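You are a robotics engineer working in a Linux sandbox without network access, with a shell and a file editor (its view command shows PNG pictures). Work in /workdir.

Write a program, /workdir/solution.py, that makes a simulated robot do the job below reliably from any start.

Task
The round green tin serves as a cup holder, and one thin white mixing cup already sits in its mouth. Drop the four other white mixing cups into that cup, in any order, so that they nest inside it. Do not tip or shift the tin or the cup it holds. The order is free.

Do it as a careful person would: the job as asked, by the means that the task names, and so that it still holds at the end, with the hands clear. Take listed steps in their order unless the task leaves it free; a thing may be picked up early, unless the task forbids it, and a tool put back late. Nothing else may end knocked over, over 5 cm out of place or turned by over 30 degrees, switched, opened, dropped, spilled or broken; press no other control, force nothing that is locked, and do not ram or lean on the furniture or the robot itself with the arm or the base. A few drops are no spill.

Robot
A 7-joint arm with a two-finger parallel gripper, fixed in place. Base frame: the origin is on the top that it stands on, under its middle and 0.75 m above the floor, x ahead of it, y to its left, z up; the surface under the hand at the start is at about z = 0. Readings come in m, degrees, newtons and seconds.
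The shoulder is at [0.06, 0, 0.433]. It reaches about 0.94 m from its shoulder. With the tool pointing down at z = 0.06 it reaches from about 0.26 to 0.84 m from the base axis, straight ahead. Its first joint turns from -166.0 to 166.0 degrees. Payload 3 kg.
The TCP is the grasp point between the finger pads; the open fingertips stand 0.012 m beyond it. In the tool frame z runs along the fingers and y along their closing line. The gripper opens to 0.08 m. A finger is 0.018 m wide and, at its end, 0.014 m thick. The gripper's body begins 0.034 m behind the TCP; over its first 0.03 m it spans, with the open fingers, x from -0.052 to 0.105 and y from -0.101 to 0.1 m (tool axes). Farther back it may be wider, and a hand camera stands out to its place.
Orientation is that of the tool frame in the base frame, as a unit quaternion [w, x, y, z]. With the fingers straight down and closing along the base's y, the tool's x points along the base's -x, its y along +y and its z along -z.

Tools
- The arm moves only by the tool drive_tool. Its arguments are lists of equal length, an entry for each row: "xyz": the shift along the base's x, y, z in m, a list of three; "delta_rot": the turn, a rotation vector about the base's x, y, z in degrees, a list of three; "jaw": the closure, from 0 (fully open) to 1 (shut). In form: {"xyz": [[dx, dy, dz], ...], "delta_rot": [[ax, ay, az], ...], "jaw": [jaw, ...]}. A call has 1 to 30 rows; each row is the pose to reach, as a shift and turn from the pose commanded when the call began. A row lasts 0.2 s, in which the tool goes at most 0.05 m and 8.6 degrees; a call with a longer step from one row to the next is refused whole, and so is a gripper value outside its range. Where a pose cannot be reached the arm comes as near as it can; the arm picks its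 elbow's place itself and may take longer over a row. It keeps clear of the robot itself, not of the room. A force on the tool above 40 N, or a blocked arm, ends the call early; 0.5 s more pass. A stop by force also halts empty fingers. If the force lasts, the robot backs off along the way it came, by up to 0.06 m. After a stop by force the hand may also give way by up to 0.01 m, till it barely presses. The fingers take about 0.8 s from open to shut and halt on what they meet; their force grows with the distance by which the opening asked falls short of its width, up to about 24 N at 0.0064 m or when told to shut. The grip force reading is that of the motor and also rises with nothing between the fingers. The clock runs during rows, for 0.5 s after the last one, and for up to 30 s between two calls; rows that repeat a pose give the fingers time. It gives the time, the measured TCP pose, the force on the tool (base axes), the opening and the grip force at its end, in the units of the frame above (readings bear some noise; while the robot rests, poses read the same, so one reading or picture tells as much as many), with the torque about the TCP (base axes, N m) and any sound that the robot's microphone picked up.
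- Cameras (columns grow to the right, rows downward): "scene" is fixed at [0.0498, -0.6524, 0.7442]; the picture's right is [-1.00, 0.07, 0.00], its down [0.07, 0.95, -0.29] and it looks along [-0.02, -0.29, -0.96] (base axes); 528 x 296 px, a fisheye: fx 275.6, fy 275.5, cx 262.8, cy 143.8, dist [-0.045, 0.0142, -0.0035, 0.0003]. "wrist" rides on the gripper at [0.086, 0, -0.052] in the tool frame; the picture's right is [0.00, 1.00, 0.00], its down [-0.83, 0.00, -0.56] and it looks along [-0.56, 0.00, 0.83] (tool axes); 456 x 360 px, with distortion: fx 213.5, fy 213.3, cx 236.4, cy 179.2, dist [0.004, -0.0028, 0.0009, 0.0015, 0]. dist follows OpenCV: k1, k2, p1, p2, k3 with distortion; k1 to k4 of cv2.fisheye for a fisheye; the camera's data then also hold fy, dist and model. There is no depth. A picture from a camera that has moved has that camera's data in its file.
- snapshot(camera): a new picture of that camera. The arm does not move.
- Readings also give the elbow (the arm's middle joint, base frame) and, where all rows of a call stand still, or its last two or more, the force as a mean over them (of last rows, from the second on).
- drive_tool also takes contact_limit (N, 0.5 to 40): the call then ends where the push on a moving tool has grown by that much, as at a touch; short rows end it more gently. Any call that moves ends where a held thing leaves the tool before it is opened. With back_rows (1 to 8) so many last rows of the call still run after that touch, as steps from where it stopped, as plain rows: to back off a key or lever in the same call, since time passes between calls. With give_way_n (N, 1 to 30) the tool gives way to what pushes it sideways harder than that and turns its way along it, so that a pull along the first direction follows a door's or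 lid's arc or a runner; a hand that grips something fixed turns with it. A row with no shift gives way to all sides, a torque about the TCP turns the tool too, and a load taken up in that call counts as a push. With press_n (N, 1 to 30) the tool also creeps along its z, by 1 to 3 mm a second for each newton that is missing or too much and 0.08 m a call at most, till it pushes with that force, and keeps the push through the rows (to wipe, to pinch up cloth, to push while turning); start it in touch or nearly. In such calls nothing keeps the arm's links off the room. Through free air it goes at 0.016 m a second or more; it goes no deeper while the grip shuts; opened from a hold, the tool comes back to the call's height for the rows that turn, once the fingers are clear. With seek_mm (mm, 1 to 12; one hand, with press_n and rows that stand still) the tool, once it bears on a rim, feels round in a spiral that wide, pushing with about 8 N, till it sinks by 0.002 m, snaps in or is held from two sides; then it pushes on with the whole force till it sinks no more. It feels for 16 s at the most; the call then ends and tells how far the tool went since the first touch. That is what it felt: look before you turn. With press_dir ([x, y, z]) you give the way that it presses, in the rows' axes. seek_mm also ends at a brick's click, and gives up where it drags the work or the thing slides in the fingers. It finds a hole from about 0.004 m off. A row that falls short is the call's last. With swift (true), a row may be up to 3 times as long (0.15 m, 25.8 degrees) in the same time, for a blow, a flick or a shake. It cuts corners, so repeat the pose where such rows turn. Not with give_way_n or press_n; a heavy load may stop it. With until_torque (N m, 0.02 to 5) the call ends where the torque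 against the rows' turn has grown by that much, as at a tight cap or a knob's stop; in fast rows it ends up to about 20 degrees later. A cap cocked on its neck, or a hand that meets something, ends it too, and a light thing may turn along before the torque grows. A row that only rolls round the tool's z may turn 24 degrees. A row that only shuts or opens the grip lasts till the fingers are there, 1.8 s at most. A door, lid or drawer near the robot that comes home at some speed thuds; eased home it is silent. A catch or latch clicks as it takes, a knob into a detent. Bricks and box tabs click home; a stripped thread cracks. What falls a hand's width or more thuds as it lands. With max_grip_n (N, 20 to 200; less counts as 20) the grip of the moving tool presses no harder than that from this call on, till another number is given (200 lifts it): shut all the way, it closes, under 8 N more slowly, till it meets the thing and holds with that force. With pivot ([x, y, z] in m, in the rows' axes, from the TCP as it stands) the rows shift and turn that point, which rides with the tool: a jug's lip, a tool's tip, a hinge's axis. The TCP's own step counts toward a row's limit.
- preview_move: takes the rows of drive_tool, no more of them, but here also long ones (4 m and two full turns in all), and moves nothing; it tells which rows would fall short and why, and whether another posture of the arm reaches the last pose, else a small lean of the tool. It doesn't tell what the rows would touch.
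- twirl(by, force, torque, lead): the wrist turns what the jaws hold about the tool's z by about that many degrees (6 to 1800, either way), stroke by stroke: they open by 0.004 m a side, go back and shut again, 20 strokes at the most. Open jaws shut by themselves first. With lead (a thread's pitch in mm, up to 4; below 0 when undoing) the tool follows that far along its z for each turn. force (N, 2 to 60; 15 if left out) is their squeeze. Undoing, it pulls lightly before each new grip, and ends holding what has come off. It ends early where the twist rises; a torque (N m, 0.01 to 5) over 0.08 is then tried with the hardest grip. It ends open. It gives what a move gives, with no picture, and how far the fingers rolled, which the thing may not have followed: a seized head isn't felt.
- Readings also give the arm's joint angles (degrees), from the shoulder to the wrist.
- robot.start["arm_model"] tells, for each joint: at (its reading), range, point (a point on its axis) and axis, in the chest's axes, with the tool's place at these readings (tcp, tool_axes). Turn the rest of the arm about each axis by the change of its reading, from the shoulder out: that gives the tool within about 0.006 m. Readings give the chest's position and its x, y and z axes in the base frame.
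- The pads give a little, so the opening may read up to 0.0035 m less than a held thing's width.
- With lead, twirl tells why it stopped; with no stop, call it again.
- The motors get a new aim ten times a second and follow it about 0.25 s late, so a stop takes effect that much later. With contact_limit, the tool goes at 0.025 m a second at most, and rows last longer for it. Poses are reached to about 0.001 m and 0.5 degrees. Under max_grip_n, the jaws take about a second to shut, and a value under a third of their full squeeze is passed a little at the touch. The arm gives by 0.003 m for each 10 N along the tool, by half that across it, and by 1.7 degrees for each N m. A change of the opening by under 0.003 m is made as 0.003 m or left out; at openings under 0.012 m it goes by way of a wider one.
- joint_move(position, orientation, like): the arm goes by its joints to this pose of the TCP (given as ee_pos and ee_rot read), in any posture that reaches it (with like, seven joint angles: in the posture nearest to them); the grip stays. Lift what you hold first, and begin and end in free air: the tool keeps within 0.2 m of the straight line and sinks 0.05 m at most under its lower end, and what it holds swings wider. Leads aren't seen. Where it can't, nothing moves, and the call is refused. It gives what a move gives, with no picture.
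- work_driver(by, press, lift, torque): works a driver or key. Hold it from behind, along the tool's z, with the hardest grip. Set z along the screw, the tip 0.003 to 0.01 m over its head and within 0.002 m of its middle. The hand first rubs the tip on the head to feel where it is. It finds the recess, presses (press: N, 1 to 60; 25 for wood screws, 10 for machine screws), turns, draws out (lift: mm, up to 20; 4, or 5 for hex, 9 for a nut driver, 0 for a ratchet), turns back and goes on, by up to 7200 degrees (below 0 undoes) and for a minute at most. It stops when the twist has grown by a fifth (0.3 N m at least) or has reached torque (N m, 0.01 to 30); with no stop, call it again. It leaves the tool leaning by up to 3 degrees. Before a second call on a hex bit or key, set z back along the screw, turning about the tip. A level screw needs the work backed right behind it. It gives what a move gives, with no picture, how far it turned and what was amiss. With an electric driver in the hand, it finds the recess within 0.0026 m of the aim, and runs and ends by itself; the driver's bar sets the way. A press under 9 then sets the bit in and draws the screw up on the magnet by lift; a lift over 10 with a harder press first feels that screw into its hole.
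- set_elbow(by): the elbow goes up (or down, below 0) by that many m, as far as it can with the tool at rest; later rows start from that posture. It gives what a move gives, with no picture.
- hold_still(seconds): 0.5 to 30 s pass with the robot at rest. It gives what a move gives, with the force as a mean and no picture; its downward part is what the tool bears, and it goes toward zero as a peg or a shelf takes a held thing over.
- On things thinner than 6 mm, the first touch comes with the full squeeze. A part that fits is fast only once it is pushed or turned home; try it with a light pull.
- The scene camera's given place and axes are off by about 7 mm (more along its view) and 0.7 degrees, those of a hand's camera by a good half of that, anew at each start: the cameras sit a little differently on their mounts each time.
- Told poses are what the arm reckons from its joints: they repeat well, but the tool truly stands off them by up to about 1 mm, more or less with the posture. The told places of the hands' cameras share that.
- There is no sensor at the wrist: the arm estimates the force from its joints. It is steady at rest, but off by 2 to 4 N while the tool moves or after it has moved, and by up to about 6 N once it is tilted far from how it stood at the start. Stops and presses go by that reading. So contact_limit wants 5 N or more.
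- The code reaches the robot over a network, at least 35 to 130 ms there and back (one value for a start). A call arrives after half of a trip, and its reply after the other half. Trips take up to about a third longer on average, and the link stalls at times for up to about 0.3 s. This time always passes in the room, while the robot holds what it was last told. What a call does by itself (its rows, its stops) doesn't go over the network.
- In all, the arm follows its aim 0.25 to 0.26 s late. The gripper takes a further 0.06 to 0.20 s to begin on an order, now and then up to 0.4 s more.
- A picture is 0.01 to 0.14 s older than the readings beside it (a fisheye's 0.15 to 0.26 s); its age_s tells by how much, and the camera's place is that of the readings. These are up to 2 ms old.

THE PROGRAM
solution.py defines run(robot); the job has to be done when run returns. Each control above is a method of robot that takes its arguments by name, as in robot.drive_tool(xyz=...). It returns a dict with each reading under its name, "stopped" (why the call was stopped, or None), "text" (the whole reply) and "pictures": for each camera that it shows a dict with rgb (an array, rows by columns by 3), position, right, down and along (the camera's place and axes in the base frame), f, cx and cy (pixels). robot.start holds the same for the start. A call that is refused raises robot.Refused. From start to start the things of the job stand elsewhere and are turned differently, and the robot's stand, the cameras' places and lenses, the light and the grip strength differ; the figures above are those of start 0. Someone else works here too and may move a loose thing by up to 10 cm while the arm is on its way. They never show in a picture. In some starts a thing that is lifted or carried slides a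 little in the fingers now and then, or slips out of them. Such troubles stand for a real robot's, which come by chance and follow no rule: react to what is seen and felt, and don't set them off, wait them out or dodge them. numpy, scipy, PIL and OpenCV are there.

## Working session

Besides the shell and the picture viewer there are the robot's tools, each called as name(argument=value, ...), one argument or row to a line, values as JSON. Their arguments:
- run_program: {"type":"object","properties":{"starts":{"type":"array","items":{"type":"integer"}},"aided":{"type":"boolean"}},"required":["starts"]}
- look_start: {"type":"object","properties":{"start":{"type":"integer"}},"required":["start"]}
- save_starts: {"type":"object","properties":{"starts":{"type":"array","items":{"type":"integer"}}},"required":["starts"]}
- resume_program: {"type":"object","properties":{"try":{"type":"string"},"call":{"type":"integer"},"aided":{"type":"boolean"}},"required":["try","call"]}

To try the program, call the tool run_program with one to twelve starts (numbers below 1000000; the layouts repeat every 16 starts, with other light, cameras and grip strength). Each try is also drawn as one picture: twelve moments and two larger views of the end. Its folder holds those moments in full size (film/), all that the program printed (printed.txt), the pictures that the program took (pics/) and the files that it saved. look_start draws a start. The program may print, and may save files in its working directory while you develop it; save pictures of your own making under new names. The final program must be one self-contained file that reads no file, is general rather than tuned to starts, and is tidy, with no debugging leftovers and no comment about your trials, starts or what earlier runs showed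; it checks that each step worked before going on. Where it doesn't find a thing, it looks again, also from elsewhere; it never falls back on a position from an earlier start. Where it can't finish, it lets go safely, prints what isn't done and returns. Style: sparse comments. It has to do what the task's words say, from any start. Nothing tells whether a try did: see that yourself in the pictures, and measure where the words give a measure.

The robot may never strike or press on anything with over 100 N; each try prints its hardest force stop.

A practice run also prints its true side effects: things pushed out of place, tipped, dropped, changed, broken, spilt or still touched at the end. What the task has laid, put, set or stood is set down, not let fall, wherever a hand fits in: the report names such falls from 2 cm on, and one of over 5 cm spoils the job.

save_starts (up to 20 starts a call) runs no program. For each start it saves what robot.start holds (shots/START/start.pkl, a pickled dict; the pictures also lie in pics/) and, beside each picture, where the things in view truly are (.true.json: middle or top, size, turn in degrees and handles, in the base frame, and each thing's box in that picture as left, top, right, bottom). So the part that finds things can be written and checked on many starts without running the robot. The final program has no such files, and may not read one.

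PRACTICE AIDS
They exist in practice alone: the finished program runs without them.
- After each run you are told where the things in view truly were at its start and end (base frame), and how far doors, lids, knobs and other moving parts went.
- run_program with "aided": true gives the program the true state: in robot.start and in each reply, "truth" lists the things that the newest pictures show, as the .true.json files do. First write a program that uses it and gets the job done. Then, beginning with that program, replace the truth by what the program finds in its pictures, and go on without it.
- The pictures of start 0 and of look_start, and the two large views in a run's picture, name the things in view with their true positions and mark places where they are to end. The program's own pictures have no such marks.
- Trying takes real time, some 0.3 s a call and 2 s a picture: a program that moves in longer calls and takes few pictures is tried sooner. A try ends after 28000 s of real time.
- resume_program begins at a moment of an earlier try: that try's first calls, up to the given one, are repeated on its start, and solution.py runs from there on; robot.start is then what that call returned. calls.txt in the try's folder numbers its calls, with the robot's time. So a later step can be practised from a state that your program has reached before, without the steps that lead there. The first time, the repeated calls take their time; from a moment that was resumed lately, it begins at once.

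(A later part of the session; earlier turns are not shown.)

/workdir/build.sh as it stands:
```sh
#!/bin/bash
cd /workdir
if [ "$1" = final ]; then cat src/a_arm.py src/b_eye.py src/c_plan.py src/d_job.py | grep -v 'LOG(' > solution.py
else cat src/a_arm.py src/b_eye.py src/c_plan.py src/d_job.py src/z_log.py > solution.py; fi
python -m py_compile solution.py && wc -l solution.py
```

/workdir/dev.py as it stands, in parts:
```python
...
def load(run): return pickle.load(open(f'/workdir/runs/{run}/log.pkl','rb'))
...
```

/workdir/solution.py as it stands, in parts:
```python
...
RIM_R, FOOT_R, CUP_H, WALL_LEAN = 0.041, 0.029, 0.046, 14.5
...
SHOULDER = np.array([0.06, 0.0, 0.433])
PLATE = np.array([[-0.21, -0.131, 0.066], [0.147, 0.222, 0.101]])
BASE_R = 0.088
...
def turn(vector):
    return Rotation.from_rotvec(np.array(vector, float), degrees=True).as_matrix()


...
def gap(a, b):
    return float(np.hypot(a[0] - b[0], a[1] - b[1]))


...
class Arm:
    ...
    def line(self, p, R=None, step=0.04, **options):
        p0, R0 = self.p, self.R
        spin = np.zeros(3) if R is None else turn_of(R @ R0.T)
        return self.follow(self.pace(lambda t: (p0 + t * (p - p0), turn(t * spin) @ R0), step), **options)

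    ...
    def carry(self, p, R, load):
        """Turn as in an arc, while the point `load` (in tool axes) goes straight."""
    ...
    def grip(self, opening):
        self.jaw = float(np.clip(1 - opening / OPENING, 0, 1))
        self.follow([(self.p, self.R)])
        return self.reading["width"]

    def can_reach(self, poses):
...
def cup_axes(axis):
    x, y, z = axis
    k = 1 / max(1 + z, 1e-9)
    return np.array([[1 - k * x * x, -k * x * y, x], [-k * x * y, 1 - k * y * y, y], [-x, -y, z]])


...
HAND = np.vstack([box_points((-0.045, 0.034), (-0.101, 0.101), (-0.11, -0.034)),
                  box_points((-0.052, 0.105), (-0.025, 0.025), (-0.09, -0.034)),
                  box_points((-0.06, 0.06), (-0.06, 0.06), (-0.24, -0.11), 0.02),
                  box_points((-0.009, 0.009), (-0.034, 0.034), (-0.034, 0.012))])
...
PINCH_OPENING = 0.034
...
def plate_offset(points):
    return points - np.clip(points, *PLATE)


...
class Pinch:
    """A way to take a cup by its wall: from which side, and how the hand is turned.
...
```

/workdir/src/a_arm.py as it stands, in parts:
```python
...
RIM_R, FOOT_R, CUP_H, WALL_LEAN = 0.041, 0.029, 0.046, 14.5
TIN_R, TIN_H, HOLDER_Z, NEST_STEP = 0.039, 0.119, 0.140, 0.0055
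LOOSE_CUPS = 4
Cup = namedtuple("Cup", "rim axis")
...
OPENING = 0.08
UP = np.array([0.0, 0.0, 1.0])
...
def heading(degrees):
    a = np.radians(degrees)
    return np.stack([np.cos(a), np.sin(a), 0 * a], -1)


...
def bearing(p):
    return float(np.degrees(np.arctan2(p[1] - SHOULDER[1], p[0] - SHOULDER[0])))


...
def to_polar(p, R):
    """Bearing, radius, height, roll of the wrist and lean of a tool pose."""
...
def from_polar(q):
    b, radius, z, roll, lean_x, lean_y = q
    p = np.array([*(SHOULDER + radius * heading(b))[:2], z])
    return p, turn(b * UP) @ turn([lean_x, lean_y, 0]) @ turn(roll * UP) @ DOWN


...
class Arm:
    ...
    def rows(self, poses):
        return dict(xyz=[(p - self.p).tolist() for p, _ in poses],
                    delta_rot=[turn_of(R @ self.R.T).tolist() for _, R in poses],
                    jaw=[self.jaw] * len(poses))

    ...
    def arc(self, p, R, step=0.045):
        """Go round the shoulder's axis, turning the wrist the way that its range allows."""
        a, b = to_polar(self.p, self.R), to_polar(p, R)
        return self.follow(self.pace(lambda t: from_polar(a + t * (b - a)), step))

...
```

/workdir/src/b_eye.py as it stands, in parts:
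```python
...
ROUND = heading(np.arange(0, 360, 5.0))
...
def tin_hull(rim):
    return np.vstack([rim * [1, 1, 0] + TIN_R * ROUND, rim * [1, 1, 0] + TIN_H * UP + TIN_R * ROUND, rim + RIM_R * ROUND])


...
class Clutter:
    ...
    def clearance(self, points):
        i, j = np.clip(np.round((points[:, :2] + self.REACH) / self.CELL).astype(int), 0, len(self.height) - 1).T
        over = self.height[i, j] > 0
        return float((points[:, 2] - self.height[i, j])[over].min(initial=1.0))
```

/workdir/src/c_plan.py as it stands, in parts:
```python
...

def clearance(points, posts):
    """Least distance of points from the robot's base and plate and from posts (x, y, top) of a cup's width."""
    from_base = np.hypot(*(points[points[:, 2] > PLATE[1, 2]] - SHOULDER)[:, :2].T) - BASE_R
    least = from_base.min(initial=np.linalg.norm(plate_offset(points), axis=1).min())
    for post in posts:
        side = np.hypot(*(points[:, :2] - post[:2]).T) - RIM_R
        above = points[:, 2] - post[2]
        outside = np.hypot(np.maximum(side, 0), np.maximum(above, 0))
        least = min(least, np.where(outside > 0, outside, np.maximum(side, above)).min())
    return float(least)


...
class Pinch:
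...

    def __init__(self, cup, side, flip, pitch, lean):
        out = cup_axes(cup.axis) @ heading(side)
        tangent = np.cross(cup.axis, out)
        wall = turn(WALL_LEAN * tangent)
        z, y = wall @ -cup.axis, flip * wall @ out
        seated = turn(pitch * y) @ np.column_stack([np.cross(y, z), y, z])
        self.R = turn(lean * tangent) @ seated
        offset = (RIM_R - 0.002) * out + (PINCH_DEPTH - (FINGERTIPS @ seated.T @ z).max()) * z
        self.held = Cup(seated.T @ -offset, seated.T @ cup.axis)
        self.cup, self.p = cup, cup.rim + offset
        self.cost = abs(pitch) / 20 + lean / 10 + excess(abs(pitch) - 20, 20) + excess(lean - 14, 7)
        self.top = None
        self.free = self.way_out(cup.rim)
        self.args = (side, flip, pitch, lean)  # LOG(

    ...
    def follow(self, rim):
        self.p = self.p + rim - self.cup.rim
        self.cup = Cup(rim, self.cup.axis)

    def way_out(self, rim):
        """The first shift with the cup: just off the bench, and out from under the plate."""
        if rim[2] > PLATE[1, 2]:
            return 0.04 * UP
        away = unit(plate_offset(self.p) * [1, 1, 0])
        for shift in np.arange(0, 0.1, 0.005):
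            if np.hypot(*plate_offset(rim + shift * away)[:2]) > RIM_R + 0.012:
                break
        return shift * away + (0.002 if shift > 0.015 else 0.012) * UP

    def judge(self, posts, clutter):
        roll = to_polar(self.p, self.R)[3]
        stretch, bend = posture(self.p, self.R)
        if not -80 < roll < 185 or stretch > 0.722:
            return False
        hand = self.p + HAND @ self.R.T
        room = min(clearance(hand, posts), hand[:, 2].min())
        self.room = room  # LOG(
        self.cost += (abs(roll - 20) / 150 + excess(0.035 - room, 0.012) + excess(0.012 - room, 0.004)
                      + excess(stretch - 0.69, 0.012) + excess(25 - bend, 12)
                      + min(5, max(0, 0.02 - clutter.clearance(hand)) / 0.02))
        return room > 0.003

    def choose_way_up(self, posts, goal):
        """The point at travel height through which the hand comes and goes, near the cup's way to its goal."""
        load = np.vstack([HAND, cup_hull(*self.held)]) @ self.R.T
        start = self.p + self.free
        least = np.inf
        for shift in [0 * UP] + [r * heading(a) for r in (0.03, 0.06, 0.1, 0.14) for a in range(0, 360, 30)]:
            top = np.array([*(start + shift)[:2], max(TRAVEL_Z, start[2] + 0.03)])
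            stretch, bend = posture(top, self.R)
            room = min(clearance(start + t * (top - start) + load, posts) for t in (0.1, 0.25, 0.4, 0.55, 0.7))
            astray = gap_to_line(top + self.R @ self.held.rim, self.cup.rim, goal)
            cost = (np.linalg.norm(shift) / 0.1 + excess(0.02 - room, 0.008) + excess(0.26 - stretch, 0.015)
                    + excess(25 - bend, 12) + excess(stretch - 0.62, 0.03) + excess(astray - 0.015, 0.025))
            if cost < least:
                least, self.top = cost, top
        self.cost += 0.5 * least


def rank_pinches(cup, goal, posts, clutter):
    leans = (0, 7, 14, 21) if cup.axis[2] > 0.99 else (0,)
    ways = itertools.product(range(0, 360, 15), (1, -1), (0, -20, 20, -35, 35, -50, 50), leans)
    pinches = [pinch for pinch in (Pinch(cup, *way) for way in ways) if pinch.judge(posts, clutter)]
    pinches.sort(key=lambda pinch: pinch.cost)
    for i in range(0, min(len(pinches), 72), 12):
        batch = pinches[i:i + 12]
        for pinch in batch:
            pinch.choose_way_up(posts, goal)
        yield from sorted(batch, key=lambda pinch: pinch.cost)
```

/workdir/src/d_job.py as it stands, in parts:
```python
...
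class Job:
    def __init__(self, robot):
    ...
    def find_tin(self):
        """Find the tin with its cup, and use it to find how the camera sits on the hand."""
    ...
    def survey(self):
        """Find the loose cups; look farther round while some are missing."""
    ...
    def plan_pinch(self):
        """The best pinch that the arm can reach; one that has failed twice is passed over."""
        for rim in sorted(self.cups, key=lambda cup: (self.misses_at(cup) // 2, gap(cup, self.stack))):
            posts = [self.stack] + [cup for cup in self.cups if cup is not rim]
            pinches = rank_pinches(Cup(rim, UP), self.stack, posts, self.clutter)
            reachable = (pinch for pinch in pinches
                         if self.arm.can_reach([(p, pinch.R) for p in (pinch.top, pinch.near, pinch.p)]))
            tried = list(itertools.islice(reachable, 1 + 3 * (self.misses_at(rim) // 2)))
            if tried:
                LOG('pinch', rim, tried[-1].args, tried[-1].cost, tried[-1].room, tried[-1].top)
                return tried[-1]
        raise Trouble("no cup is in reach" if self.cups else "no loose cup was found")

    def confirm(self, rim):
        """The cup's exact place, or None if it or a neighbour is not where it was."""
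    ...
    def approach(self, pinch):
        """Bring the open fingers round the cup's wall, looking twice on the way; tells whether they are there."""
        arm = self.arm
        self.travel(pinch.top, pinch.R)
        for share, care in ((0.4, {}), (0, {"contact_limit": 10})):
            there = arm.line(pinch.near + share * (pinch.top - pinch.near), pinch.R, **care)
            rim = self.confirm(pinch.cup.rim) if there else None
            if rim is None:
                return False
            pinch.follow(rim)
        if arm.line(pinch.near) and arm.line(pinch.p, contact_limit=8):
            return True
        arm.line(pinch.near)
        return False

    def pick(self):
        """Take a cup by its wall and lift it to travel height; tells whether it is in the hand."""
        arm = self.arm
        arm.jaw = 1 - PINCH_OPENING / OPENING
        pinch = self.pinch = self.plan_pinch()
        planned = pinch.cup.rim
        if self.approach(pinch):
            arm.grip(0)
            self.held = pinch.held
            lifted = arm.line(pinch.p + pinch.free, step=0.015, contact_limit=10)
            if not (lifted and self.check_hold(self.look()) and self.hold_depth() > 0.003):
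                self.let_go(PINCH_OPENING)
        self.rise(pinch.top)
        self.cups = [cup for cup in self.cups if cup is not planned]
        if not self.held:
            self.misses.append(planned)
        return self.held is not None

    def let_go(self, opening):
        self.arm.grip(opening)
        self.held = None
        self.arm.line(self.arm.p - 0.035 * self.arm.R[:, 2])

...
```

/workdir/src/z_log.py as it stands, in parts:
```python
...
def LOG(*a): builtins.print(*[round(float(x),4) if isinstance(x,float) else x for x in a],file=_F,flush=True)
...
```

```bash
cd /workdir && python - <<'E'
import re,glob,numpy as np
for f in sorted(glob.glob('runs/0[012][0-9]_*/log.txt')):
    prev=None;n=0
    if f[5:8] in('008','009','010','011','012','020','023'): continue
    for l in open(f):
        if l.startswith('pinch'): n+=1; 
        if l.startswith('PIC'):
            try: tag=l.split()[2]; C=[np.array(c[0]) for c in eval(l.split(' ',3)[3])]
            except Exception: continue
            B=[c for c in C if c[2]<0.026]
            if prev is not None and tag in('confirm',) and len(B)==len(prev):
                for a,b in zip(prev,B):
                    if np.linalg.norm(a-b)>0.015: print(f[5:-8],'pick',n,a[:2],'->',b[:2],'d %.3f'%np.linalg.norm(a-b),'r %.2f->%.2f'%(np.hypot(a[0]-.06,a[1]),np.hypot(b[0]-.06,b[1])))
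            prev=B
E
```

```text
005_start12 pick 2 [ 0.322 -0.069] -> [0.341 0.003] d 0.074 r 0.27->0.28
006_start19 pick 1 [ 0.319 -0.404] -> [ 0.372 -0.427] d 0.058 r 0.48->0.53
006_start20 pick 3 [ 0.718 -0.041] -> [0.66 0.  ] d 0.071 r 0.66->0.60
006_start28 pick 3 [0.584 0.112] -> [0.505 0.132] d 0.081 r 0.54->0.46
006_start29 pick 2 [ 0.112 -0.201] -> [ 0.114 -0.136] d 0.065 r 0.21->0.15
013_start23 pick 2 [0.306 0.029] -> [0.232 0.048] d 0.076 r 0.25->0.18
013_start26 pick 2 [0.218 0.077] -> [ 0.207 -0.013] d 0.091 r 0.18->0.15
013_start28 pick 1 [ 0.322 -0.069] -> [ 0.348 -0.01 ] d 0.064 r 0.27->0.29
014_start31 pick 3 [0.479 0.4  ] -> [0.476 0.487] d 0.087 r 0.58->0.64
014_start37 pick 2 [0.345 0.11 ] -> [0.336 0.057] d 0.054 r 0.31->0.28
014_start41 pick 3 [ 0.588 -0.039] -> [ 0.676 -0.021] d 0.090 r 0.53->0.62
014_start42 pick 2 [0.218 0.077] -> [ 0.192 -0.004] d 0.085 r 0.18->0.13
019_start128 pick 2 [ 0.07  -0.644] -> [ 0.085 -0.695] d 0.053 r 0.64->0.70
019_start153 pick 3 [ 0.588 -0.039] -> [ 0.654 -0.048] d 0.067 r 0.53->0.60
019_start38 pick 2 [ 0.605 -0.043] -> [0.61  0.008] d 0.051 r 0.55->0.55
025_start200 pick 2 [0.599 0.005] -> [ 0.658 -0.039] d 0.074 r 0.54->0.60
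025_start202 pick 1 [0.584 0.087] -> [0.565 0.009] d 0.080 r 0.53->0.51
025_start203 pick 1 [ 0.562 -0.057] -> [ 0.66  -0.042] d 0.099 r 0.51->0.60
025_start205 pick 1 [ 0.328 -0.419] -> [ 0.378 -0.443] d 0.055 r 0.50->0.55
025_start206 pick 3 [ 0.082 -0.201] -> [ 0.084 -0.147] d 0.054 r 0.20->0.15
025_start208 pick 1 [ 0.125 -0.485] -> [ 0.114 -0.424] d 0.062 r 0.49->0.43
025_start209 pick 1 [ 0.578 -0.043] -> [0.652 0.006] d 0.089 r 0.52->0.59
025_start210 pick 1 [ 0.594 -0.063] -> [ 0.627 -0.014] d 0.059 r 0.54->0.57
027_start212 pick 2 [0.594 0.089] -> [0.678 0.079] d 0.085 r 0.54->0.62
027_start214 pick 1 [0.57  0.095] -> [0.502 0.144] d 0.084 r 0.52->0.46
027_start218 pick 1 [0.584 0.087] -> [0.602 0.138] d 0.054 r 0.53->0.56
028_start213 pick 1 [0.798 0.083] -> [0.728 0.06 ] d 0.074 r 0.74->0.67
028_start216 pick 1 [ 0.906 -0.036] -> [0.948 0.031] d 0.079 r 0.85->0.89
```

```bash
cd /workdir && python - <<'E'
def sub(f,a,b):
    s=open(f).read(); assert s.count(a)==1,(f,a,s.count(a)); open(f,'w').write(s.replace(a,b))
sub('src/a_arm.py',"TIN_R, TIN_H, HOLDER_Z, NEST_STEP = 0.039, 0.119, 0.140, 0.0055","TIN_R, TIN_H, HOLDER_Z = 0.039, 0.119, 0.140")
sub('src/b_eye.py',"""    return np.vstack([rim * [1, 1, 0] + TIN_R * ROUND, rim * [1, 1, 0] + TIN_H * UP + TIN_R * ROUND, rim + RIM_R * ROUND])
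""","""    foot = rim * [1, 1, 0] + TIN_R * ROUND
    return np.vstack([foot, foot + TIN_H * UP, rim + RIM_R * ROUND])
""")
E
cat > src/e9.py <<'E'

import re
def run(robot):
    arm=Arm(robot); arm.jaw=1-PINCH_OPENING/OPENING; arm.arc(*from_polar([-45,0.36,0.28,0,0,15]))
    rng=np.random.default_rng(1); out=[]; stack=np.array([0.297,-0.269,0.14])
    for xy in ((0.114,-0.136),(0.14,-0.133),(0.05,-0.133),(0.15,-0.08),(0.15,0.0),(0.15,0.1)):
        cup=Cup(np.array([*xy,CUP_H]),UP); C=[]
        for way in itertools.product(range(0,360,15),(1,-1),(0,-20,20,-35,35,-50,50,-62,62),(0,7,14,21,28,35)):
            p=Pinch(cup,*way); roll=to_polar(p.p,p.R)[3]; hand=p.p+HAND@p.R.T
            room=clearance(hand,[])
            if -80<roll<185 and room>0.002 and hand[:,2].min()>0.003: C.append((p,room))
        n=0
        for i in rng.permutation(len(C))[:260 if xy[0]==0.114 else 110]:
            p,room=C[i]; away=heading(bearing(p.p)); top=p.p+0.13*away; top[2]=0.245
            half=from_polar((to_polar(arm.p,arm.R)+to_polar(top,p.R))/2)
            try: t=robot.preview_move(**arm.rows([half,(top,p.R),(p.near+0.06*away,p.R),(p.near,p.R),(p.p,p.R)]))['text']
            except robot.Refused as e: t='refused'
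            out.append((xy,p.args,room,p.p,p.R,t)); n+='every' in t
        print(xy,len(C),n)
    pickle.dump(out,open('probe.pkl','wb'))
E
./build.sh; cat src/e9.py >> solution.py
```

```text
1023 solution.py
```

run_program(
  starts=[29],
  aided=true,
)

```text
start 29: the program ran to its end; ended at 39 s after 247 calls; force stops 0; side effects: none; picture: runs/029_start29/film.png
truly, at the start (base frame, m): mixing cup middle [0.328, -0.419, 0.023], turned -161.0 degrees; cup top [0.297, -0.269, 0.1], turned -45.0 degrees; mixing cup middle [0.112, -0.201, 0.023], turned 148.0 degrees; mixing cup middle [0.457, -0.377, 0.023], turned -150.0 degrees; mixing cup middle [0.695, -0.532, 0.023], turned 1.0 degrees; mixing cup middle [0.297, -0.269, 0.117], turned -45.0 degrees; tea tin middle [0.297, -0.269, 0.06], turned -45.0 degrees
truly, at the end (base frame, m): mixing cup middle [0.328, -0.419, 0.023], turned -161.0 degrees; cup top [0.297, -0.269, 0.1], turned -45.0 degrees; mixing cup middle [0.112, -0.201, 0.023], turned 148.0 degrees; mixing cup middle [0.457, -0.377, 0.023], turned -150.0 degrees; mixing cup middle [0.695, -0.532, 0.023], turned 1.0 degrees; mixing cup middle [0.297, -0.269, 0.117], turned -45.0 degrees; tea tin middle [0.297, -0.269, 0.06], turned -45.0 degrees; fume fan switch middle [0.457, 0.003, 0.143], turned to -22.0 degrees (shut -22.0, open 22.0); circuit board jig middle [0.47, -0.166, 0.007], turned -45.0 degrees; small gear middle [0.357, -0.081, 0.008], turned -45.0 degrees; large gear middle [0.318, -0.035, 0.008], turned -45.0 degrees; fume fan rotor middle [0.459, 0.006, 0.07], turned to -0.0 degrees (shut 0.0, open 360.0); fume fan middle [0.46, 0.007, 0.065], turned -25.0 degrees; solder reel middle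 [0.525, -0.087, 0.013], turned -45.0 degrees; soldering iron middle [0.588, -0.211, 0.033], turned -45.0 degrees; sponge middle [0.237, 0.025, 0.016]
truly, parts that move: fume fan switch turns from -22 (shut) to 22 (open) degrees: -22 at the start, -22 to -22 on the way, -22 at the end; fume fan rotor turns from 0 (shut) to 360 (open) degrees: -0 at the start, -0 to -0 on the way, -0 at the end
(0.114, -0.136) 65 65
(0.14, -0.133) 142 108
(0.05, -0.133) 35 35
(0.15, -0.08) 18 17
(0.15, 0.0) 0 0
(0.15, 0.1) 18 17
```

```bash
cd /workdir && cat > src/e9.py <<'E'

import re
def run(robot):
    arm=Arm(robot); arm.arc(*from_polar([-30,0.36,0.28,0,0,15]))
    rng=np.random.default_rng(1); out=[]
    for xy,N,lo in (((0.114,-0.136),25,0.002),((0.114,-0.136),70,-0.02),((0.15,-0.05),170,-0.025),((0.15,0.0),170,-0.025),((0.17,0.0),170,-0.025),((0.08,-0.11),90,-0.02)):
        arm.jaw=1-PINCH_OPENING/OPENING
        if out: arm.grip(PINCH_OPENING)
        cup=Cup(np.array([*xy,CUP_H]),UP); C=[]
        for way in itertools.product(range(0,360,15),(1,-1),(0,-20,20,-35,35,-50,50,-62,62),(0,7,14,21,28,35)):
            p=Pinch(cup,*way); roll=to_polar(p.p,p.R)[3]; hand=p.p+HAND@p.R.T
            room=float(np.linalg.norm(plate_offset(hand),axis=1).min()); base=float((np.hypot(*(hand[hand[:,2]>PLATE[1,2]]-SHOULDER)[:,:2].T)-BASE_R).min())
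            deep=np.minimum(hand-PLATE[0],PLATE[1]-hand).min(1).max()
            room=room if deep<0 else -deep
            if -150<roll<210 and min(room,base)>lo and room>-0.008 and hand[:,2].min()>0.003: C.append((p,room,base))
        n=0
        for i in rng.permutation(len(C))[:N]:
            p,room,base=C[i]; away=heading(bearing(p.p)); top=p.p+0.13*away; top[2]=0.245
            half=from_polar((to_polar(arm.p,arm.R)+to_polar(top,p.R))/2)
            try: t=robot.preview_move(**arm.rows([half,(top,p.R),(p.near+0.06*away,p.R),(p.near,p.R),(p.p,p.R)]))['text']
            except robot.Refused as e: t='refused'
            out.append((xy,p.args,room,base,p.p,p.R,t,arm.reading['width'])); n+='every' in t
        print(xy,len(C),n,arm.reading['width'])
    pickle.dump(out,open('probe.pkl','wb'))
E
./build.sh; cat src/e9.py >> solution.py
```

```text
1023 solution.py
```

run_program(
  starts=[29],
  aided=true,
)

```text
start 29: the program ran to its end; ended at 58 s after 475 calls; force stops 0; side effects: none; picture: runs/030_start29/film.png
truly, at the start (base frame, m): mixing cup middle [0.328, -0.419, 0.023], turned -161.0 degrees; cup top [0.297, -0.269, 0.1], turned -45.0 degrees; mixing cup middle [0.112, -0.201, 0.023], turned 148.0 degrees; mixing cup middle [0.457, -0.377, 0.023], turned -150.0 degrees; mixing cup middle [0.695, -0.532, 0.023], turned 1.0 degrees; mixing cup middle [0.297, -0.269, 0.117], turned -45.0 degrees; tea tin middle [0.297, -0.269, 0.06], turned -45.0 degrees
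truly, at the end (base frame, m): mixing cup middle [0.328, -0.419, 0.023], turned -161.0 degrees; cup top [0.297, -0.269, 0.1], turned -45.0 degrees; mixing cup middle [0.112, -0.201, 0.023], turned 148.0 degrees; mixing cup middle [0.457, -0.377, 0.023], turned -150.0 degrees; mixing cup middle [0.695, -0.532, 0.023], turned 1.0 degrees; mixing cup middle [0.297, -0.269, 0.117], turned -45.0 degrees; fume fan switch middle [0.457, 0.003, 0.143], turned to -22.0 degrees (shut -22.0, open 22.0); tea tin middle [0.297, -0.269, 0.06], turned -45.0 degrees; circuit board jig middle [0.47, -0.166, 0.007], turned -45.0 degrees; small gear middle [0.357, -0.081, 0.008], turned -45.0 degrees; fume fan rotor middle [0.459, 0.006, 0.07], turned to -0.0 degrees (shut 0.0, open 360.0); fume fan middle [0.46, 0.007, 0.065], turned -25.0 degrees; large gear middle [0.318, -0.035, 0.008], turned -45.0 degrees; solder reel middle [0.525, -0.087, 0.013], turned -45.0 degrees; soldering iron middle [0.588, -0.211, 0.033], turned -45.0 degrees; soldering iron rest middle [0.601, -0.198, 0.021], turned 135.0 degrees
truly, parts that move: fume fan switch turns from -22 (shut) to 22 (open) degrees: -22 at the start, -22 to -22 on the way, -22 at the end; fume fan rotor turns from 0 (shut) to 360 (open) degrees: -0 at the start, -0 to -0 on the way, -0 at the end; ultrasonic bath start button slides from 0 (shut) to 2 (open) mm: -0 at the start, -0 to -0 on the way, -0 at the end
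(0.114, -0.136) 98 0 0.0801
(0.114, -0.136) 291 35 0.0338
(0.15, -0.05) 110 32 0.0338
(0.15, 0.0) 56 3 0.0338
(0.17, 0.0) 199 62 0.0338
(0.08, -0.11) 38 0 0.0338
```

```bash
cd /workdir && python - <<'E'
import pickle,numpy as np,collections,re
O=pickle.load(open('runs/030_start29/probe.pkl','rb'))
import solution as S
O=[o for o in O if o[7]<0.05]
why=collections.Counter(re.sub(r'[-\d.]+','#',o[6])[:90] for o in O); print(why.most_common(6))
rb=[-0.01,0,0.003,0.006,0.01,0.015,0.02,1]; bb=[-0.03,-0.015,-0.008,0,0.008,0.02,1]
print('room\\base',bb)
for a,b in zip(rb,rb[1:]):
    print(a,b,[f"{sum('every' in o[6] for o in L)}/{len(L)}" for c,d in zip(bb,bb[1:]) for L in [[o for o in O if a<=o[2]<b and c<=o[3]<d and ('every' in o[6] or 'body' in o[6])]]])
for xy in ((0.15,0.0),(0.15,-0.05),(0.17,0.0)):
    L=sorted([o for o in O if o[0]==xy and 'every' in o[6]],key=lambda o:(o[1][3],abs(o[1][2])))[:9]
    print(xy,[(o[1],round(o[2]*1000),round(o[3]*1000),int(S.to_polar(o[4],o[5])[3])) for o in L])
E
```

```text
[("would fall short: row # (row #: the arm would meet the robot's body; short by # m and # de", 202), ('every row is in reach', 132), ("would fall short: row #, # (row #: the arm would meet the robot's body; short by # m and #", 94), ('would fall short: row #, #, #, # (row #: joint #, # at its end (# is at the shoulder); sho', 16)]
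room\base [-0.03, -0.015, -0.008, 0, 0.008, 0.02, 1]
-0.01 0 ['4/45', '2/29', '8/24', '8/29', '3/19', '2/12']
0 0.003 ['6/41', '7/15', '7/15', '1/2', '3/3', '9/13']
0.003 0.006 ['3/22', '4/11', '0/2', '2/2', '2/2', '7/7']
0.006 0.01 ['5/33', '1/9', '3/3', '0/2', '0/0', '1/1']
0.01 0.015 ['2/6', '3/17', '7/12', '2/2', '0/0', '2/2']
0.015 0.02 ['0/3', '4/11', '10/11', '4/4', '2/2', '0/0']
0.02 1 ['0/0', '0/0', '4/9', '3/7', '1/1', '0/0']
(0.15, 0.0) [((60, 1, 50, 0), -1, -6, -54), ((285, -1, 50, 0), 0, -9, 42), ((300, -1, 50, 0), -1, -6, 54)]
(0.15, -0.05) [((285, 1, -35, 0), 2, -25, -118), ((285, -1, 35, 0), 1, -17, 61), ((60, -1, -35, 0), 1, -2, 153), ((300, -1, 50, 0), -1, -17, 74), ((285, -1, 50, 0), 0, -6, 63), ((45, -1, -20, 7), 4, -20, 141), ((30, 1, 20, 7), -2, -18, -50), ((45, -1, -35, 7), 1, -6, 138), ((45, 1, 35, 7), 1, -4, -41)]
(0.17, 0.0) [((60, -1, -20, 0), 6, -23, 132), ((60, 1, 20, 0), 4, -13, -47), ((300, -1, 20, 0), 4, -13, 47), ((45, 1, 35, 0), 3, -11, -61), ((60, 1, 35, 0), 12, -1, -49), ((285, -1, 35, 0), 12, -10, 37), ((45, -1, -35, 0), 3, -19, 118), ((60, -1, -35, 0), 12, -9, 130), ((270, 1, -35, 0), 0, 4, 204)]
```

```bash
cd /workdir && python - <<'E'
def sub(f,a,b):
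    s=open(f).read(); assert s.count(a)==1,(f,a,s.count(a)); open(f,'w').write(s.replace(a,b))
C='src/c_plan.py'; D='src/d_job.py'
sub(C,'''def clearance(points, posts):
    """Least distance of points from the robot's base and plate and from posts (x, y, top) of a cup's width."""
    from_base = np.hypot(*(points[points[:, 2] > PLATE[1, 2]] - SHOULDER)[:, :2].T) - BASE_R
    least = from_base.min(initial=np.linalg.norm(plate_offset(points), axis=1).min())
    for post in posts:
        side = np.hypot(*(points[:, :2] - post[:2]).T) - RIM_R
        above = points[:, 2] - post[2]
        outside = np.hypot(np.maximum(side, 0), np.maximum(above, 0))
        least = min(least, np.where(outside > 0, outside, np.maximum(side, above)).min())
    return float(least)
''','''def clearances(points, posts):
    """Least distances of points from the robot's plate, its base and posts (x, y, top) of a cup's width."""
    from_plate = np.linalg.norm(plate_offset(points), axis=1).min()
    from_base = np.hypot(*(points[points[:, 2] > PLATE[1, 2]] - SHOULDER)[:, :2].T).min(initial=1.0) - BASE_R
    from_posts = 1.0
    for post in posts:
        side = np.hypot(*(points[:, :2] - post[:2]).T) - RIM_R
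        above = points[:, 2] - post[2]
        outside = np.hypot(np.maximum(side, 0), np.maximum(above, 0))
        from_posts = min(from_posts, np.where(outside > 0, outside, np.maximum(side, above)).min())
    return from_plate, from_base, from_posts
''')
sub(C,'''    def judge(self, posts, clutter):
''','''    def judge(self, posts, clutter):
        """Add the costs of posture and tight room; tells whether the pinch is worth asking the arm about."""
''')
sub(C,'''        room = min(clearance(hand, posts), hand[:, 2].min())
''','''        from_plate, from_base, from_posts = clearances(hand, posts)
        room = min(from_plate, from_base, from_posts, hand[:, 2].min())
''')
sub(C,"        return room > 0.003\n","        return min(from_posts, hand[:, 2].min()) > 0.003 and from_plate > 0 and from_base > -0.02\n")
sub(C,"room = min(clearance(start + t * (top - start) + load, posts) for t in (0.1, 0.25, 0.4, 0.55, 0.7))",
      "room = np.min([clearances(start + t * (top - start) + load, posts) for t in (0.1, 0.25, 0.4, 0.55, 0.7)])")
sub(C,"min(len(pinches), 72)","min(len(pinches), 144)")
sub(C,'''        if rim[2] > PLATE[1, 2]:
            return 0.04 * UP
''','')
sub(C,'''def rank_pinches(cup, goal, posts, clutter):
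    leans = (0, 7, 14, 21) if cup.axis[2] > 0.99 else (0,)
    ways = itertools.product(range(0, 360, 15), (1, -1), (0, -20, 20, -35, 35, -50, 50), leans)
    pinches = [pinch for pinch in (Pinch(cup, *way) for way in ways) if pinch.judge(posts, clutter)]
''','''def rank_pinches(rim, goal, posts, clutter):
    ways = itertools.product(range(0, 360, 15), (1, -1), (0, -20, 20, -35, 35, -50, 50), (0, 7, 14, 21))
    pinches = [pinch for pinch in (Pinch(rim, *way) for way in ways) if pinch.judge(posts, clutter)]
''')
sub(C,'''    def __init__(self, cup, side, flip, pitch, lean):
        out = cup_axes(cup.axis) @ heading(side)
        tangent = np.cross(cup.axis, out)
        wall = turn(WALL_LEAN * tangent)
        z, y = wall @ -cup.axis, flip * wall @ out
''','''    def __init__(self, rim, side, flip, pitch, lean):
        out = heading(side)
        tangent = np.cross(UP, out)
        wall = turn(WALL_LEAN * tangent)
        z, y = wall @ -UP, flip * wall @ out
''')
sub(C,'''        self.held = Cup(seated.T @ -offset, seated.T @ cup.axis)
        self.cup, self.p = cup, cup.rim + offset
''','''        self.held = Cup(seated.T @ -offset, seated.T @ UP)
        self.rim, self.p = rim, rim + offset
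''')
sub(C,"self.free = self.way_out(cup.rim)","self.free = self.way_out()")
sub(C,'''        self.p = self.p + rim - self.cup.rim
        self.cup = Cup(rim, self.cup.axis)
''','''        self.p, self.rim = self.p + rim - self.rim, rim
''')
sub(C,"def way_out(self, rim):","def way_out(self):")
sub(C,"plate_offset(rim + shift * away)","plate_offset(self.rim + shift * away)")
sub(C,"self.held.rim, self.cup.rim, goal)","self.held.rim, self.rim, goal)")
sub(D,"rank_pinches(Cup(rim, UP), self.stack","rank_pinches(rim, self.stack")
sub(D,"self.confirm(pinch.cup.rim)","self.confirm(pinch.rim)")
sub(D,"planned = pinch.cup.rim","planned = pinch.rim")
sub(D,"        arm.jaw = 1 - PINCH_OPENING / OPENING\n","        arm.grip(PINCH_OPENING)\n")
E
cat > src/e6.py <<'E'

_work=Job.work
def work(self):
    self.find_tin(); self.survey(); arm=self.arm
    b=round(bearing(self.stack)/10); arm.grip(PINCH_OPENING)
    near=min(self.cups,key=lambda c:gap(c,SHOULDER)); posts=[self.stack]+[c for c in self.cups if c is not near]
    target=(0.114,-0.136) if b==-5 else (0.04,-0.133) if b<-7 else (0.165,0.0) if near[1]>0.05 else (0.152,-0.06) if near[1]<0 else (0.152,0.07)
    T=next(p for p in rank_pinches(np.array([*target,CUP_H]),self.stack,posts,self.clutter) if arm.can_reach([(q,p.R) for q in (p.top,p.near,p.p)]))
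    print('target',target,T.args,round(T.cost,1),round(T.room,4))
    P=[p for p in (Pinch(near,s,T.args[1],T.args[2],0) for s in range(0,360,15)) if p.judge(posts,self.clutter)]
    P=min(P,key=lambda p:p.cost); P.choose_way_up(posts,self.stack)
    self.plan_pinch=lambda:P
    ok=self.pick(); del self.plan_pinch
    print('picked',ok,P.args)
    if ok:
        self.pinch=T; arm.carry(T.top,T.R,self.held.rim); arm.line(T.p+T.free+0.006*UP); arm.line(T.p+0.003*UP,step=0.015,contact_limit=8); self.let_go(PINCH_OPENING); arm.line(T.top)
    arm.grip(OPENING); self.cups=[]; self.find_tin=lambda:None
    LOG('NOW'); _work(self)
Job.work=work
E
./build.sh; cat src/e6.py >> solution.py
```

```text
1022 solution.py
```

run_program(
  starts=[221,224,218,230,219],
  aided=true,
)

```text
start 221: the program ran to its end; ended at 273 s after 151 calls; force stops 0; side effects: none; picture: runs/031_start221/film.png
truly, at the start (base frame, m): mixing cup middle [0.328, -0.419, 0.023], turned -161.0 degrees; cup top [0.297, -0.269, 0.1], turned -45.0 degrees; mixing cup middle [0.112, -0.201, 0.023], turned 148.0 degrees; mixing cup middle [0.457, -0.377, 0.023], turned -150.0 degrees; mixing cup middle [0.695, -0.532, 0.023], turned 1.0 degrees; fume fan switch middle [0.457, 0.003, 0.143], turned to -22.0 degrees (shut -22.0, open 22.0); soldering heat dial middle [0.627, -0.012, 0.075], turned to 0.0 degrees (shut 0.0, open 140.0); spray can middle [0.728, 0.064, 0.661], turned -45.0 degrees; soldering station switch middle [0.654, -0.05, 0.077], turned to -22.0 degrees (shut -22.0, open 22.0); fume fan rotor middle [0.459, 0.006, 0.07], turned to -0.0 degrees (shut 0.0, open 360.0); fume fan middle [0.46, 0.007, 0.065], turned -25.0 degrees; spray can middle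 [0.785, 0.007, 0.661], turned -25.0 degrees; top left parts cabinet drawer middle [0.786, 0.192, 0.233], slid to 0.0 (shut 0.0, open 0.125); shock absorber middle [0.765, 0.199, 0.213], turned 45.0 degrees; parts bin middle [0.587, 0.262, 0.635], turned -45.0 degrees; soldering station middle [0.655, -0.009, 0.032], turned -45.0 degrees
truly, at the end (base frame, m): mixing cup middle [0.297, -0.268, 0.123], turned -166.0 degrees; cup top [0.297, -0.269, 0.1], turned -45.0 degrees; mixing cup middle [0.297, -0.268, 0.134], turned 102.0 degrees; mixing cup middle [0.297, -0.268, 0.129], turned -167.0 degrees; mixing cup middle [0.298, -0.268, 0.14], turned -80.0 degrees; mixing cup middle [0.297, -0.269, 0.118], turned -45.0 degrees; tea tin middle [0.297, -0.269, 0.06], turned -45.0 degrees; small gear middle [0.357, -0.081, 0.008], turned -45.0 degrees; circuit board jig middle [0.47, -0.166, 0.007], turned -45.0 degrees; large gear middle [0.318, -0.035, 0.008], turned -45.0 degrees
truly, parts that move: fume fan switch turns from -22 (shut) to 22 (open) degrees: -22 at the start, -22 to -22 on the way, -22 at the end; soldering heat dial turns from 0 (shut) to 140 (open) degrees: 0 at the start, 0 to 0 on the way, 0 at the end; soldering station switch turns from -22 (shut) to 22 (open) degrees: -22 at the start, -22 to -22 on the way, -22 at the end; fume fan rotor turns from 0 (shut) to 360 (open) degrees: -0 at the start, -0 to -0 on the way, -0 at the end; top left parts cabinet drawer slides from 0 (shut) to 125 (open) mm: 0 at the start, 0 to 0 on the way, 0 at the end; ultrasonic bath start button slides from 0 (shut) to 2 (open) mm: -0 at the start, -0 to -0 on the way, -0 at the end; charger mode switch turns from -22 (shut) to 22 (open) degrees: -22 at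 the start, -22 to -22 on the way, -22 at the end; tweezers leg turns from 0 (shut) to 6 (open) degrees: -0 at the start, -0 to -0 on the way, -0 at the end
target (0.114, -0.136) (270, -1, 0, 14) 7.3 0.0091
picked True (270, -1, 0, 0)
Done: all four cups are nested in the tin's cup.

start 224: the program ran to its end; ended at 340 s after 172 calls; force stops 0; side effects: none; picture: runs/031_start224/film.png
truly, at the start (base frame, m): mixing cup middle [0.125, -0.485, 0.023], turned -83.0 degrees; cup top [0.02, -0.45, 0.1], turned -90.0 degrees; mixing cup middle [0.042, -0.214, 0.023], turned -168.0 degrees; mixing cup middle [0.07, -0.644, 0.023], turned 56.0 degrees; mixing cup middle [0.086, -0.798, 0.023], turned -86.0 degrees; fume fan switch middle [0.325, -0.372, 0.143], turned to -22.0 degrees (shut -22.0, open 22.0); fume fan rotor middle [0.329, -0.37, 0.07], turned to -0.0 degrees (shut 0.0, open 360.0); ultrasonic bath lid middle [0.33, -0.14, 0.146], turned -90.0 degrees; fume fan middle [0.33, -0.37, 0.065], turned -70.0 degrees; mixing cup middle [0.02, -0.45, 0.117], turned -90.0 degrees; ultrasonic bath start button middle [0.257, -0.202, 0.047], slid to -0.0 (shut 0.0, open 0.002); small gear middle [0.195, -0.36, 0.008], turned -90.0 degrees; large gear middle [0.2, -0.3, 0.008], turned -90.0 degrees; sponge middle [0.185, -0.2, 0.016]; tea tin middle [0.02, -0.45, 0.06], turned -90.0 degrees; solder reel middle [0.31, -0.483, 0.013], turned -90.0 degrees
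truly, at the end (base frame, m): mixing cup middle [0.02, -0.45, 0.126], turned -168.0 degrees; cup top [0.02, -0.45, 0.1], turned -90.0 degrees; mixing cup middle [0.02, -0.45, 0.137], turned 101.0 degrees; mixing cup middle [0.02, -0.45, 0.131], turned 42.0 degrees; mixing cup middle [0.02, -0.45, 0.142], turned -139.0 degrees; mixing cup middle [0.02, -0.45, 0.118], turned -90.0 degrees; tea tin middle [0.02, -0.45, 0.06], turned -90.0 degrees; fume fan switch middle [0.325, -0.372, 0.143], turned to -22.0 degrees (shut -22.0, open 22.0); small gear middle [0.195, -0.36, 0.008], turned -90.0 degrees; large gear middle [0.2, -0.3, 0.008], turned -90.0 degrees; sponge middle [0.185, -0.2, 0.016]; ultrasonic bath start button middle [0.257, -0.202, 0.047], slid to -0.0 (shut 0.0, open 0.002); fume fan rotor middle [0.329, -0.37, 0.07], turned to -0.0 degrees (shut 0.0, open 360.0); ultrasonic bath lid middle [0.33, -0.14, 0.146], turned -90.0 degrees; circuit board jig middle [0.215, -0.5, 0.007], turned -90.0 degrees
truly, parts that move: fume fan switch turns from -22 (shut) to 22 (open) degrees: -22 at the start, -22 to -22 on the way, -22 at the end; fume fan rotor turns from 0 (shut) to 360 (open) degrees: -0 at the start, -0 to -0 on the way, -0 at the end; ultrasonic bath start button slides from 0 (shut) to 2 (open) mm: -0 at the start, -0 to -0 on the way, -0 at the end; tweezers leg turns from 0 (shut) to 6 (open) degrees: -0 at the start, -0 to -0 on the way, -0 at the end; servo tester dial turns from 0 (shut) to 140 (open) degrees: 0 at the start, 0 to 0 on the way, 0 at the end; charger current dial turns from 0 (shut) to 100 (open) degrees: 0 at the start, 0 to 0 on the way, 0 at the end; charger mode switch turns from -22 (shut) to 22 (open) degrees: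 -22 at the start, -22 to -22 on the way, -22 at the end; charger start button slides from 0 (shut) to 2 (open) mm: -0 at the start, -0 to -0 on the way, -0 at the end
target (0.04, -0.133) (270, -1, 0, 21) 11.9 0.0103
picked True (270, -1, 0, 0)
RETRY 137.8
Done: all four cups are nested in the tin's cup.

start 218: the program ran to its end; ended at 266 s after 148 calls; force stops 0; side effects: none; picture: runs/031_start218/film.png
truly, at the start (base frame, m): mixing cup middle [0.777, 0.066, 0.023], turned -116.0 degrees; cup top [0.45, 0.02, 0.1], turned 0.0 degrees; mixing cup middle [0.218, 0.077, 0.023], turned -101.0 degrees; mixing cup middle [0.584, 0.087, 0.023], turned -140.0 degrees; mixing cup middle [0.92, 0.12, 0.023], turned 42.0 degrees; mixing cup middle [0.45, 0.02, 0.117], turned 0.0 degrees; tea tin middle [0.45, 0.02, 0.06], turned 0.0 degrees
truly, at the end (base frame, m): mixing cup middle [0.449, 0.02, 0.137], turned -147.0 degrees; cup top [0.45, 0.02, 0.101], turned 0.0 degrees; mixing cup middle [0.449, 0.02, 0.13], turned -126.0 degrees; mixing cup middle [0.45, 0.02, 0.124], turned -180.0 degrees; mixing cup middle [0.449, 0.02, 0.146], turned -43.0 degrees; mixing cup middle [0.45, 0.02, 0.118], turned 0.0 degrees; tea tin middle [0.45, 0.02, 0.06], turned 0.0 degrees; small gear middle [0.36, 0.195, 0.008], turned 0.0 degrees; large gear middle [0.3, 0.2, 0.008], turned 0.0 degrees; circuit board jig middle [0.5, 0.215, 0.007], turned 0.0 degrees; sponge middle [0.2, 0.185, 0.016]; fume fan rotor middle [0.37, 0.329, 0.07], turned to -0.0 degrees (shut 0.0, open 360.0)
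truly, parts that move: fume fan rotor turns from 0 (shut) to 360 (open) degrees: -0 at the start, -0 to -0 on the way, -0 at the end; fume fan switch turns from -22 (shut) to 22 (open) degrees: -22 at the start, -22 to -22 on the way, -22 at the end; ultrasonic bath start button slides from 0 (shut) to 2 (open) mm: -0 at the start, -0 to -0 on the way, -0 at the end; tweezers leg turns from 0 (shut) to 6 (open) degrees: -0 at the start, -0 to -0 on the way, -0 at the end; servo tester dial turns from 0 (shut) to 140 (open) degrees: 0 at the start, 0 to 0 on the way, 0 at the end; servo tester switch turns from -22 (shut) to 22 (open) degrees: -22 at the start, -22 to -22 on the way, -22 at the end; charger mode switch turns from -22 (shut) to 22 (open) degrees: -22 at the start, -22 to -22 on the way, -22 at the end; charger start button slides from 0 (shut) to 2 (open) mm: -0 at the start, -0 to -0 on the way, -0 at the end
target (0.165, 0.0) (285, -1, 35, 14) 19.2 0.0045
picked True (345, -1, 35, 0)
Done: all four cups are nested in the tin's cup.

start 230: the program ran to its end; ended at 314 s after 171 calls; force stops 0; side effects: none; picture: runs/031_start230/film.png
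truly, at the start (base frame, m): mixing cup middle [0.605, -0.043, 0.023], turned 10.0 degrees; cup top [0.45, 0.02, 0.1], turned 0.0 degrees; mixing cup middle [0.213, -0.036, 0.023], turned 172.0 degrees; mixing cup middle [0.57, 0.095, 0.023], turned 53.0 degrees; mixing cup middle [0.873, -0.018, 0.023], turned -81.0 degrees; mixing cup middle [0.45, 0.02, 0.117], turned 0.0 degrees; tea tin middle [0.45, 0.02, 0.06], turned 0.0 degrees; fume fan switch middle [0.372, 0.325, 0.143], turned to -22.0 degrees (shut -22.0, open 22.0); circuit board jig middle [0.5, 0.215, 0.007], turned 0.0 degrees; small gear middle [0.36, 0.195, 0.008], turned 0.0 degrees; fume fan rotor middle [0.37, 0.329, 0.07], turned to -0.0 degrees (shut 0.0, open 360.0); fume fan middle [0.37, 0.33, 0.065], turned 20.0 degrees; large gear middle [0.3, 0.2, 0.008], turned 0.0 degrees; solder reel middle [0.483, 0.31, 0.013], turned 0.0 degrees; soldering iron middle [0.615, 0.266, 0.033], turned 0.0 degrees
truly, at the end (base frame, m): mixing cup middle [0.45, 0.02, 0.129], turned 3.0 degrees; cup top [0.45, 0.02, 0.1], turned 0.0 degrees; mixing cup middle [0.45, 0.02, 0.134], turned -90.0 degrees; mixing cup middle [0.45, 0.02, 0.123], turned 1.0 degrees; mixing cup middle [0.45, 0.021, 0.142], turned -140.0 degrees; mixing cup middle [0.45, 0.02, 0.118], turned 0.0 degrees; tea tin middle [0.45, 0.02, 0.06], turned 0.0 degrees; small gear middle [0.36, 0.195, 0.008], turned 0.0 degrees; large gear middle [0.3, 0.2, 0.008], turned 0.0 degrees; circuit board jig middle [0.5, 0.215, 0.007], turned 0.0 degrees; sponge middle [0.2, 0.185, 0.016]; fume fan rotor middle [0.37, 0.329, 0.07], turned to -0.0 degrees (shut 0.0, open 360.0)
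truly, parts that move: fume fan switch turns from -22 (shut) to 22 (open) degrees: -22 at the start, -22 to -22 on the way, -22 at the end; fume fan rotor turns from 0 (shut) to 360 (open) degrees: -0 at the start, -0 to -0 on the way, -0 at the end; ultrasonic bath start button slides from 0 (shut) to 2 (open) mm: -0 at the start, -0 to -0 on the way, -0 at the end; tweezers leg turns from 0 (shut) to 6 (open) degrees: -0 at the start, -0 to -0 on the way, -0 at the end; servo tester dial turns from 0 (shut) to 140 (open) degrees: 0 at the start, 0 to 0 on the way, 0 at the end; servo tester switch turns from -22 (shut) to 22 (open) degrees: -22 at the start, -22 to -22 on the way, -22 at the end; charger mode switch turns from -22 (shut) to 22 (open) degrees: -22 at the start, -22 to -22 on the way, -22 at the end; charger start button slides from 0 (shut) to 2 (open) mm: -0 at the start, -0 to -0 on the way, -0 at the end
target (0.152, -0.06) (60, -1, -35, 7) 20.4 0.0036
picked True (15, -1, -35, 0)
SLID 0.64 [-0.001  0.001  0.009] pick
RETRY 207.8
Done: all four cups are nested in the tin's cup.

start 219: the program ran to its end; ended at 258 s after 148 calls; force stops 0; side effects: none; picture: runs/031_start219/film.png
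truly, at the start (base frame, m): mixing cup middle [0.562, -0.057, 0.023], turned 125.0 degrees; cup top [0.45, 0.02, 0.1], turned 0.0 degrees; mixing cup middle [0.234, 0.031, 0.023], turned -82.0 degrees; mixing cup middle [0.587, 0.078, 0.023], turned 12.0 degrees; mixing cup middle [0.745, 0.109, 0.023], turned -32.0 degrees; mixing cup middle [0.45, 0.02, 0.117], turned 0.0 degrees; tea tin middle [0.45, 0.02, 0.06], turned 0.0 degrees
truly, at the end (base frame, m): mixing cup middle [0.45, 0.02, 0.123], turned 121.0 degrees; cup top [0.45, 0.02, 0.1], turned 0.0 degrees; mixing cup middle [0.45, 0.02, 0.132], turned -103.0 degrees; mixing cup middle [0.449, 0.02, 0.137], turned -13.0 degrees; mixing cup middle [0.449, 0.02, 0.145], turned -28.0 degrees; mixing cup middle [0.45, 0.02, 0.118], turned 0.0 degrees; tea tin middle [0.45, 0.02, 0.06], turned 0.0 degrees; small gear middle [0.36, 0.195, 0.008], turned 0.0 degrees; large gear middle [0.3, 0.2, 0.008], turned 0.0 degrees; circuit board jig middle [0.5, 0.215, 0.007], turned 0.0 degrees; sponge middle [0.2, 0.185, 0.016]; fume fan rotor middle [0.37, 0.329, 0.07], turned to -0.0 degrees (shut 0.0, open 360.0)
truly, parts that move: fume fan rotor turns from 0 (shut) to 360 (open) degrees: -0 at the start, -0 to -0 on the way, -0 at the end; fume fan switch turns from -22 (shut) to 22 (open) degrees: -22 at the start, -22 to -22 on the way, -22 at the end; ultrasonic bath start button slides from 0 (shut) to 2 (open) mm: -0 at the start, -0 to -0 on the way, -0 at the end; tweezers leg turns from 0 (shut) to 6 (open) degrees: -0 at the start, -0 to -0 on the way, -0 at the end; servo tester dial turns from 0 (shut) to 140 (open) degrees: 0 at the start, 0 to 0 on the way, 0 at the end; servo tester switch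 turns from -22 (shut) to 22 (open) degrees: -22 at the start, -22 to -22 on the way, -22 at the end; charger mode switch turns from -22 (shut) to 22 (open) degrees: -22 at the start, -22 to -22 on the way, -22 at the end; charger start button slides from 0 (shut) to 2 (open) mm: -0 at the start, -0 to -0 on the way, -0 at the end
target (0.152, 0.07) (330, -1, 20, 21) 20.0 0.0027
picked True (300, -1, 20, 0)
Done: all four cups are nested in the tin's cup.
```

```bash
cd /workdir && cat build.sh && ./build.sh final && wc -l solution.py && awk 'length>120' solution.py | head && python -m pyflakes solution.py 2>&1 | head; python -c "import ast;ast.parse(open('solution.py').read())"; grep -n "LOG\|truth\|open(" solution.py
```

```text
#!/bin/bash
cd /workdir
if [ "$1" = final ]; then cat src/a_arm.py src/b_eye.py src/c_plan.py src/d_job.py | grep -v 'LOG(' > solution.py
else cat src/a_arm.py src/b_eye.py src/c_plan.py src/d_job.py src/z_log.py > solution.py; fi
python -m py_compile solution.py && wc -l solution.py
985 solution.py
985 solution.py
python3.13: No module named pyflakes
```

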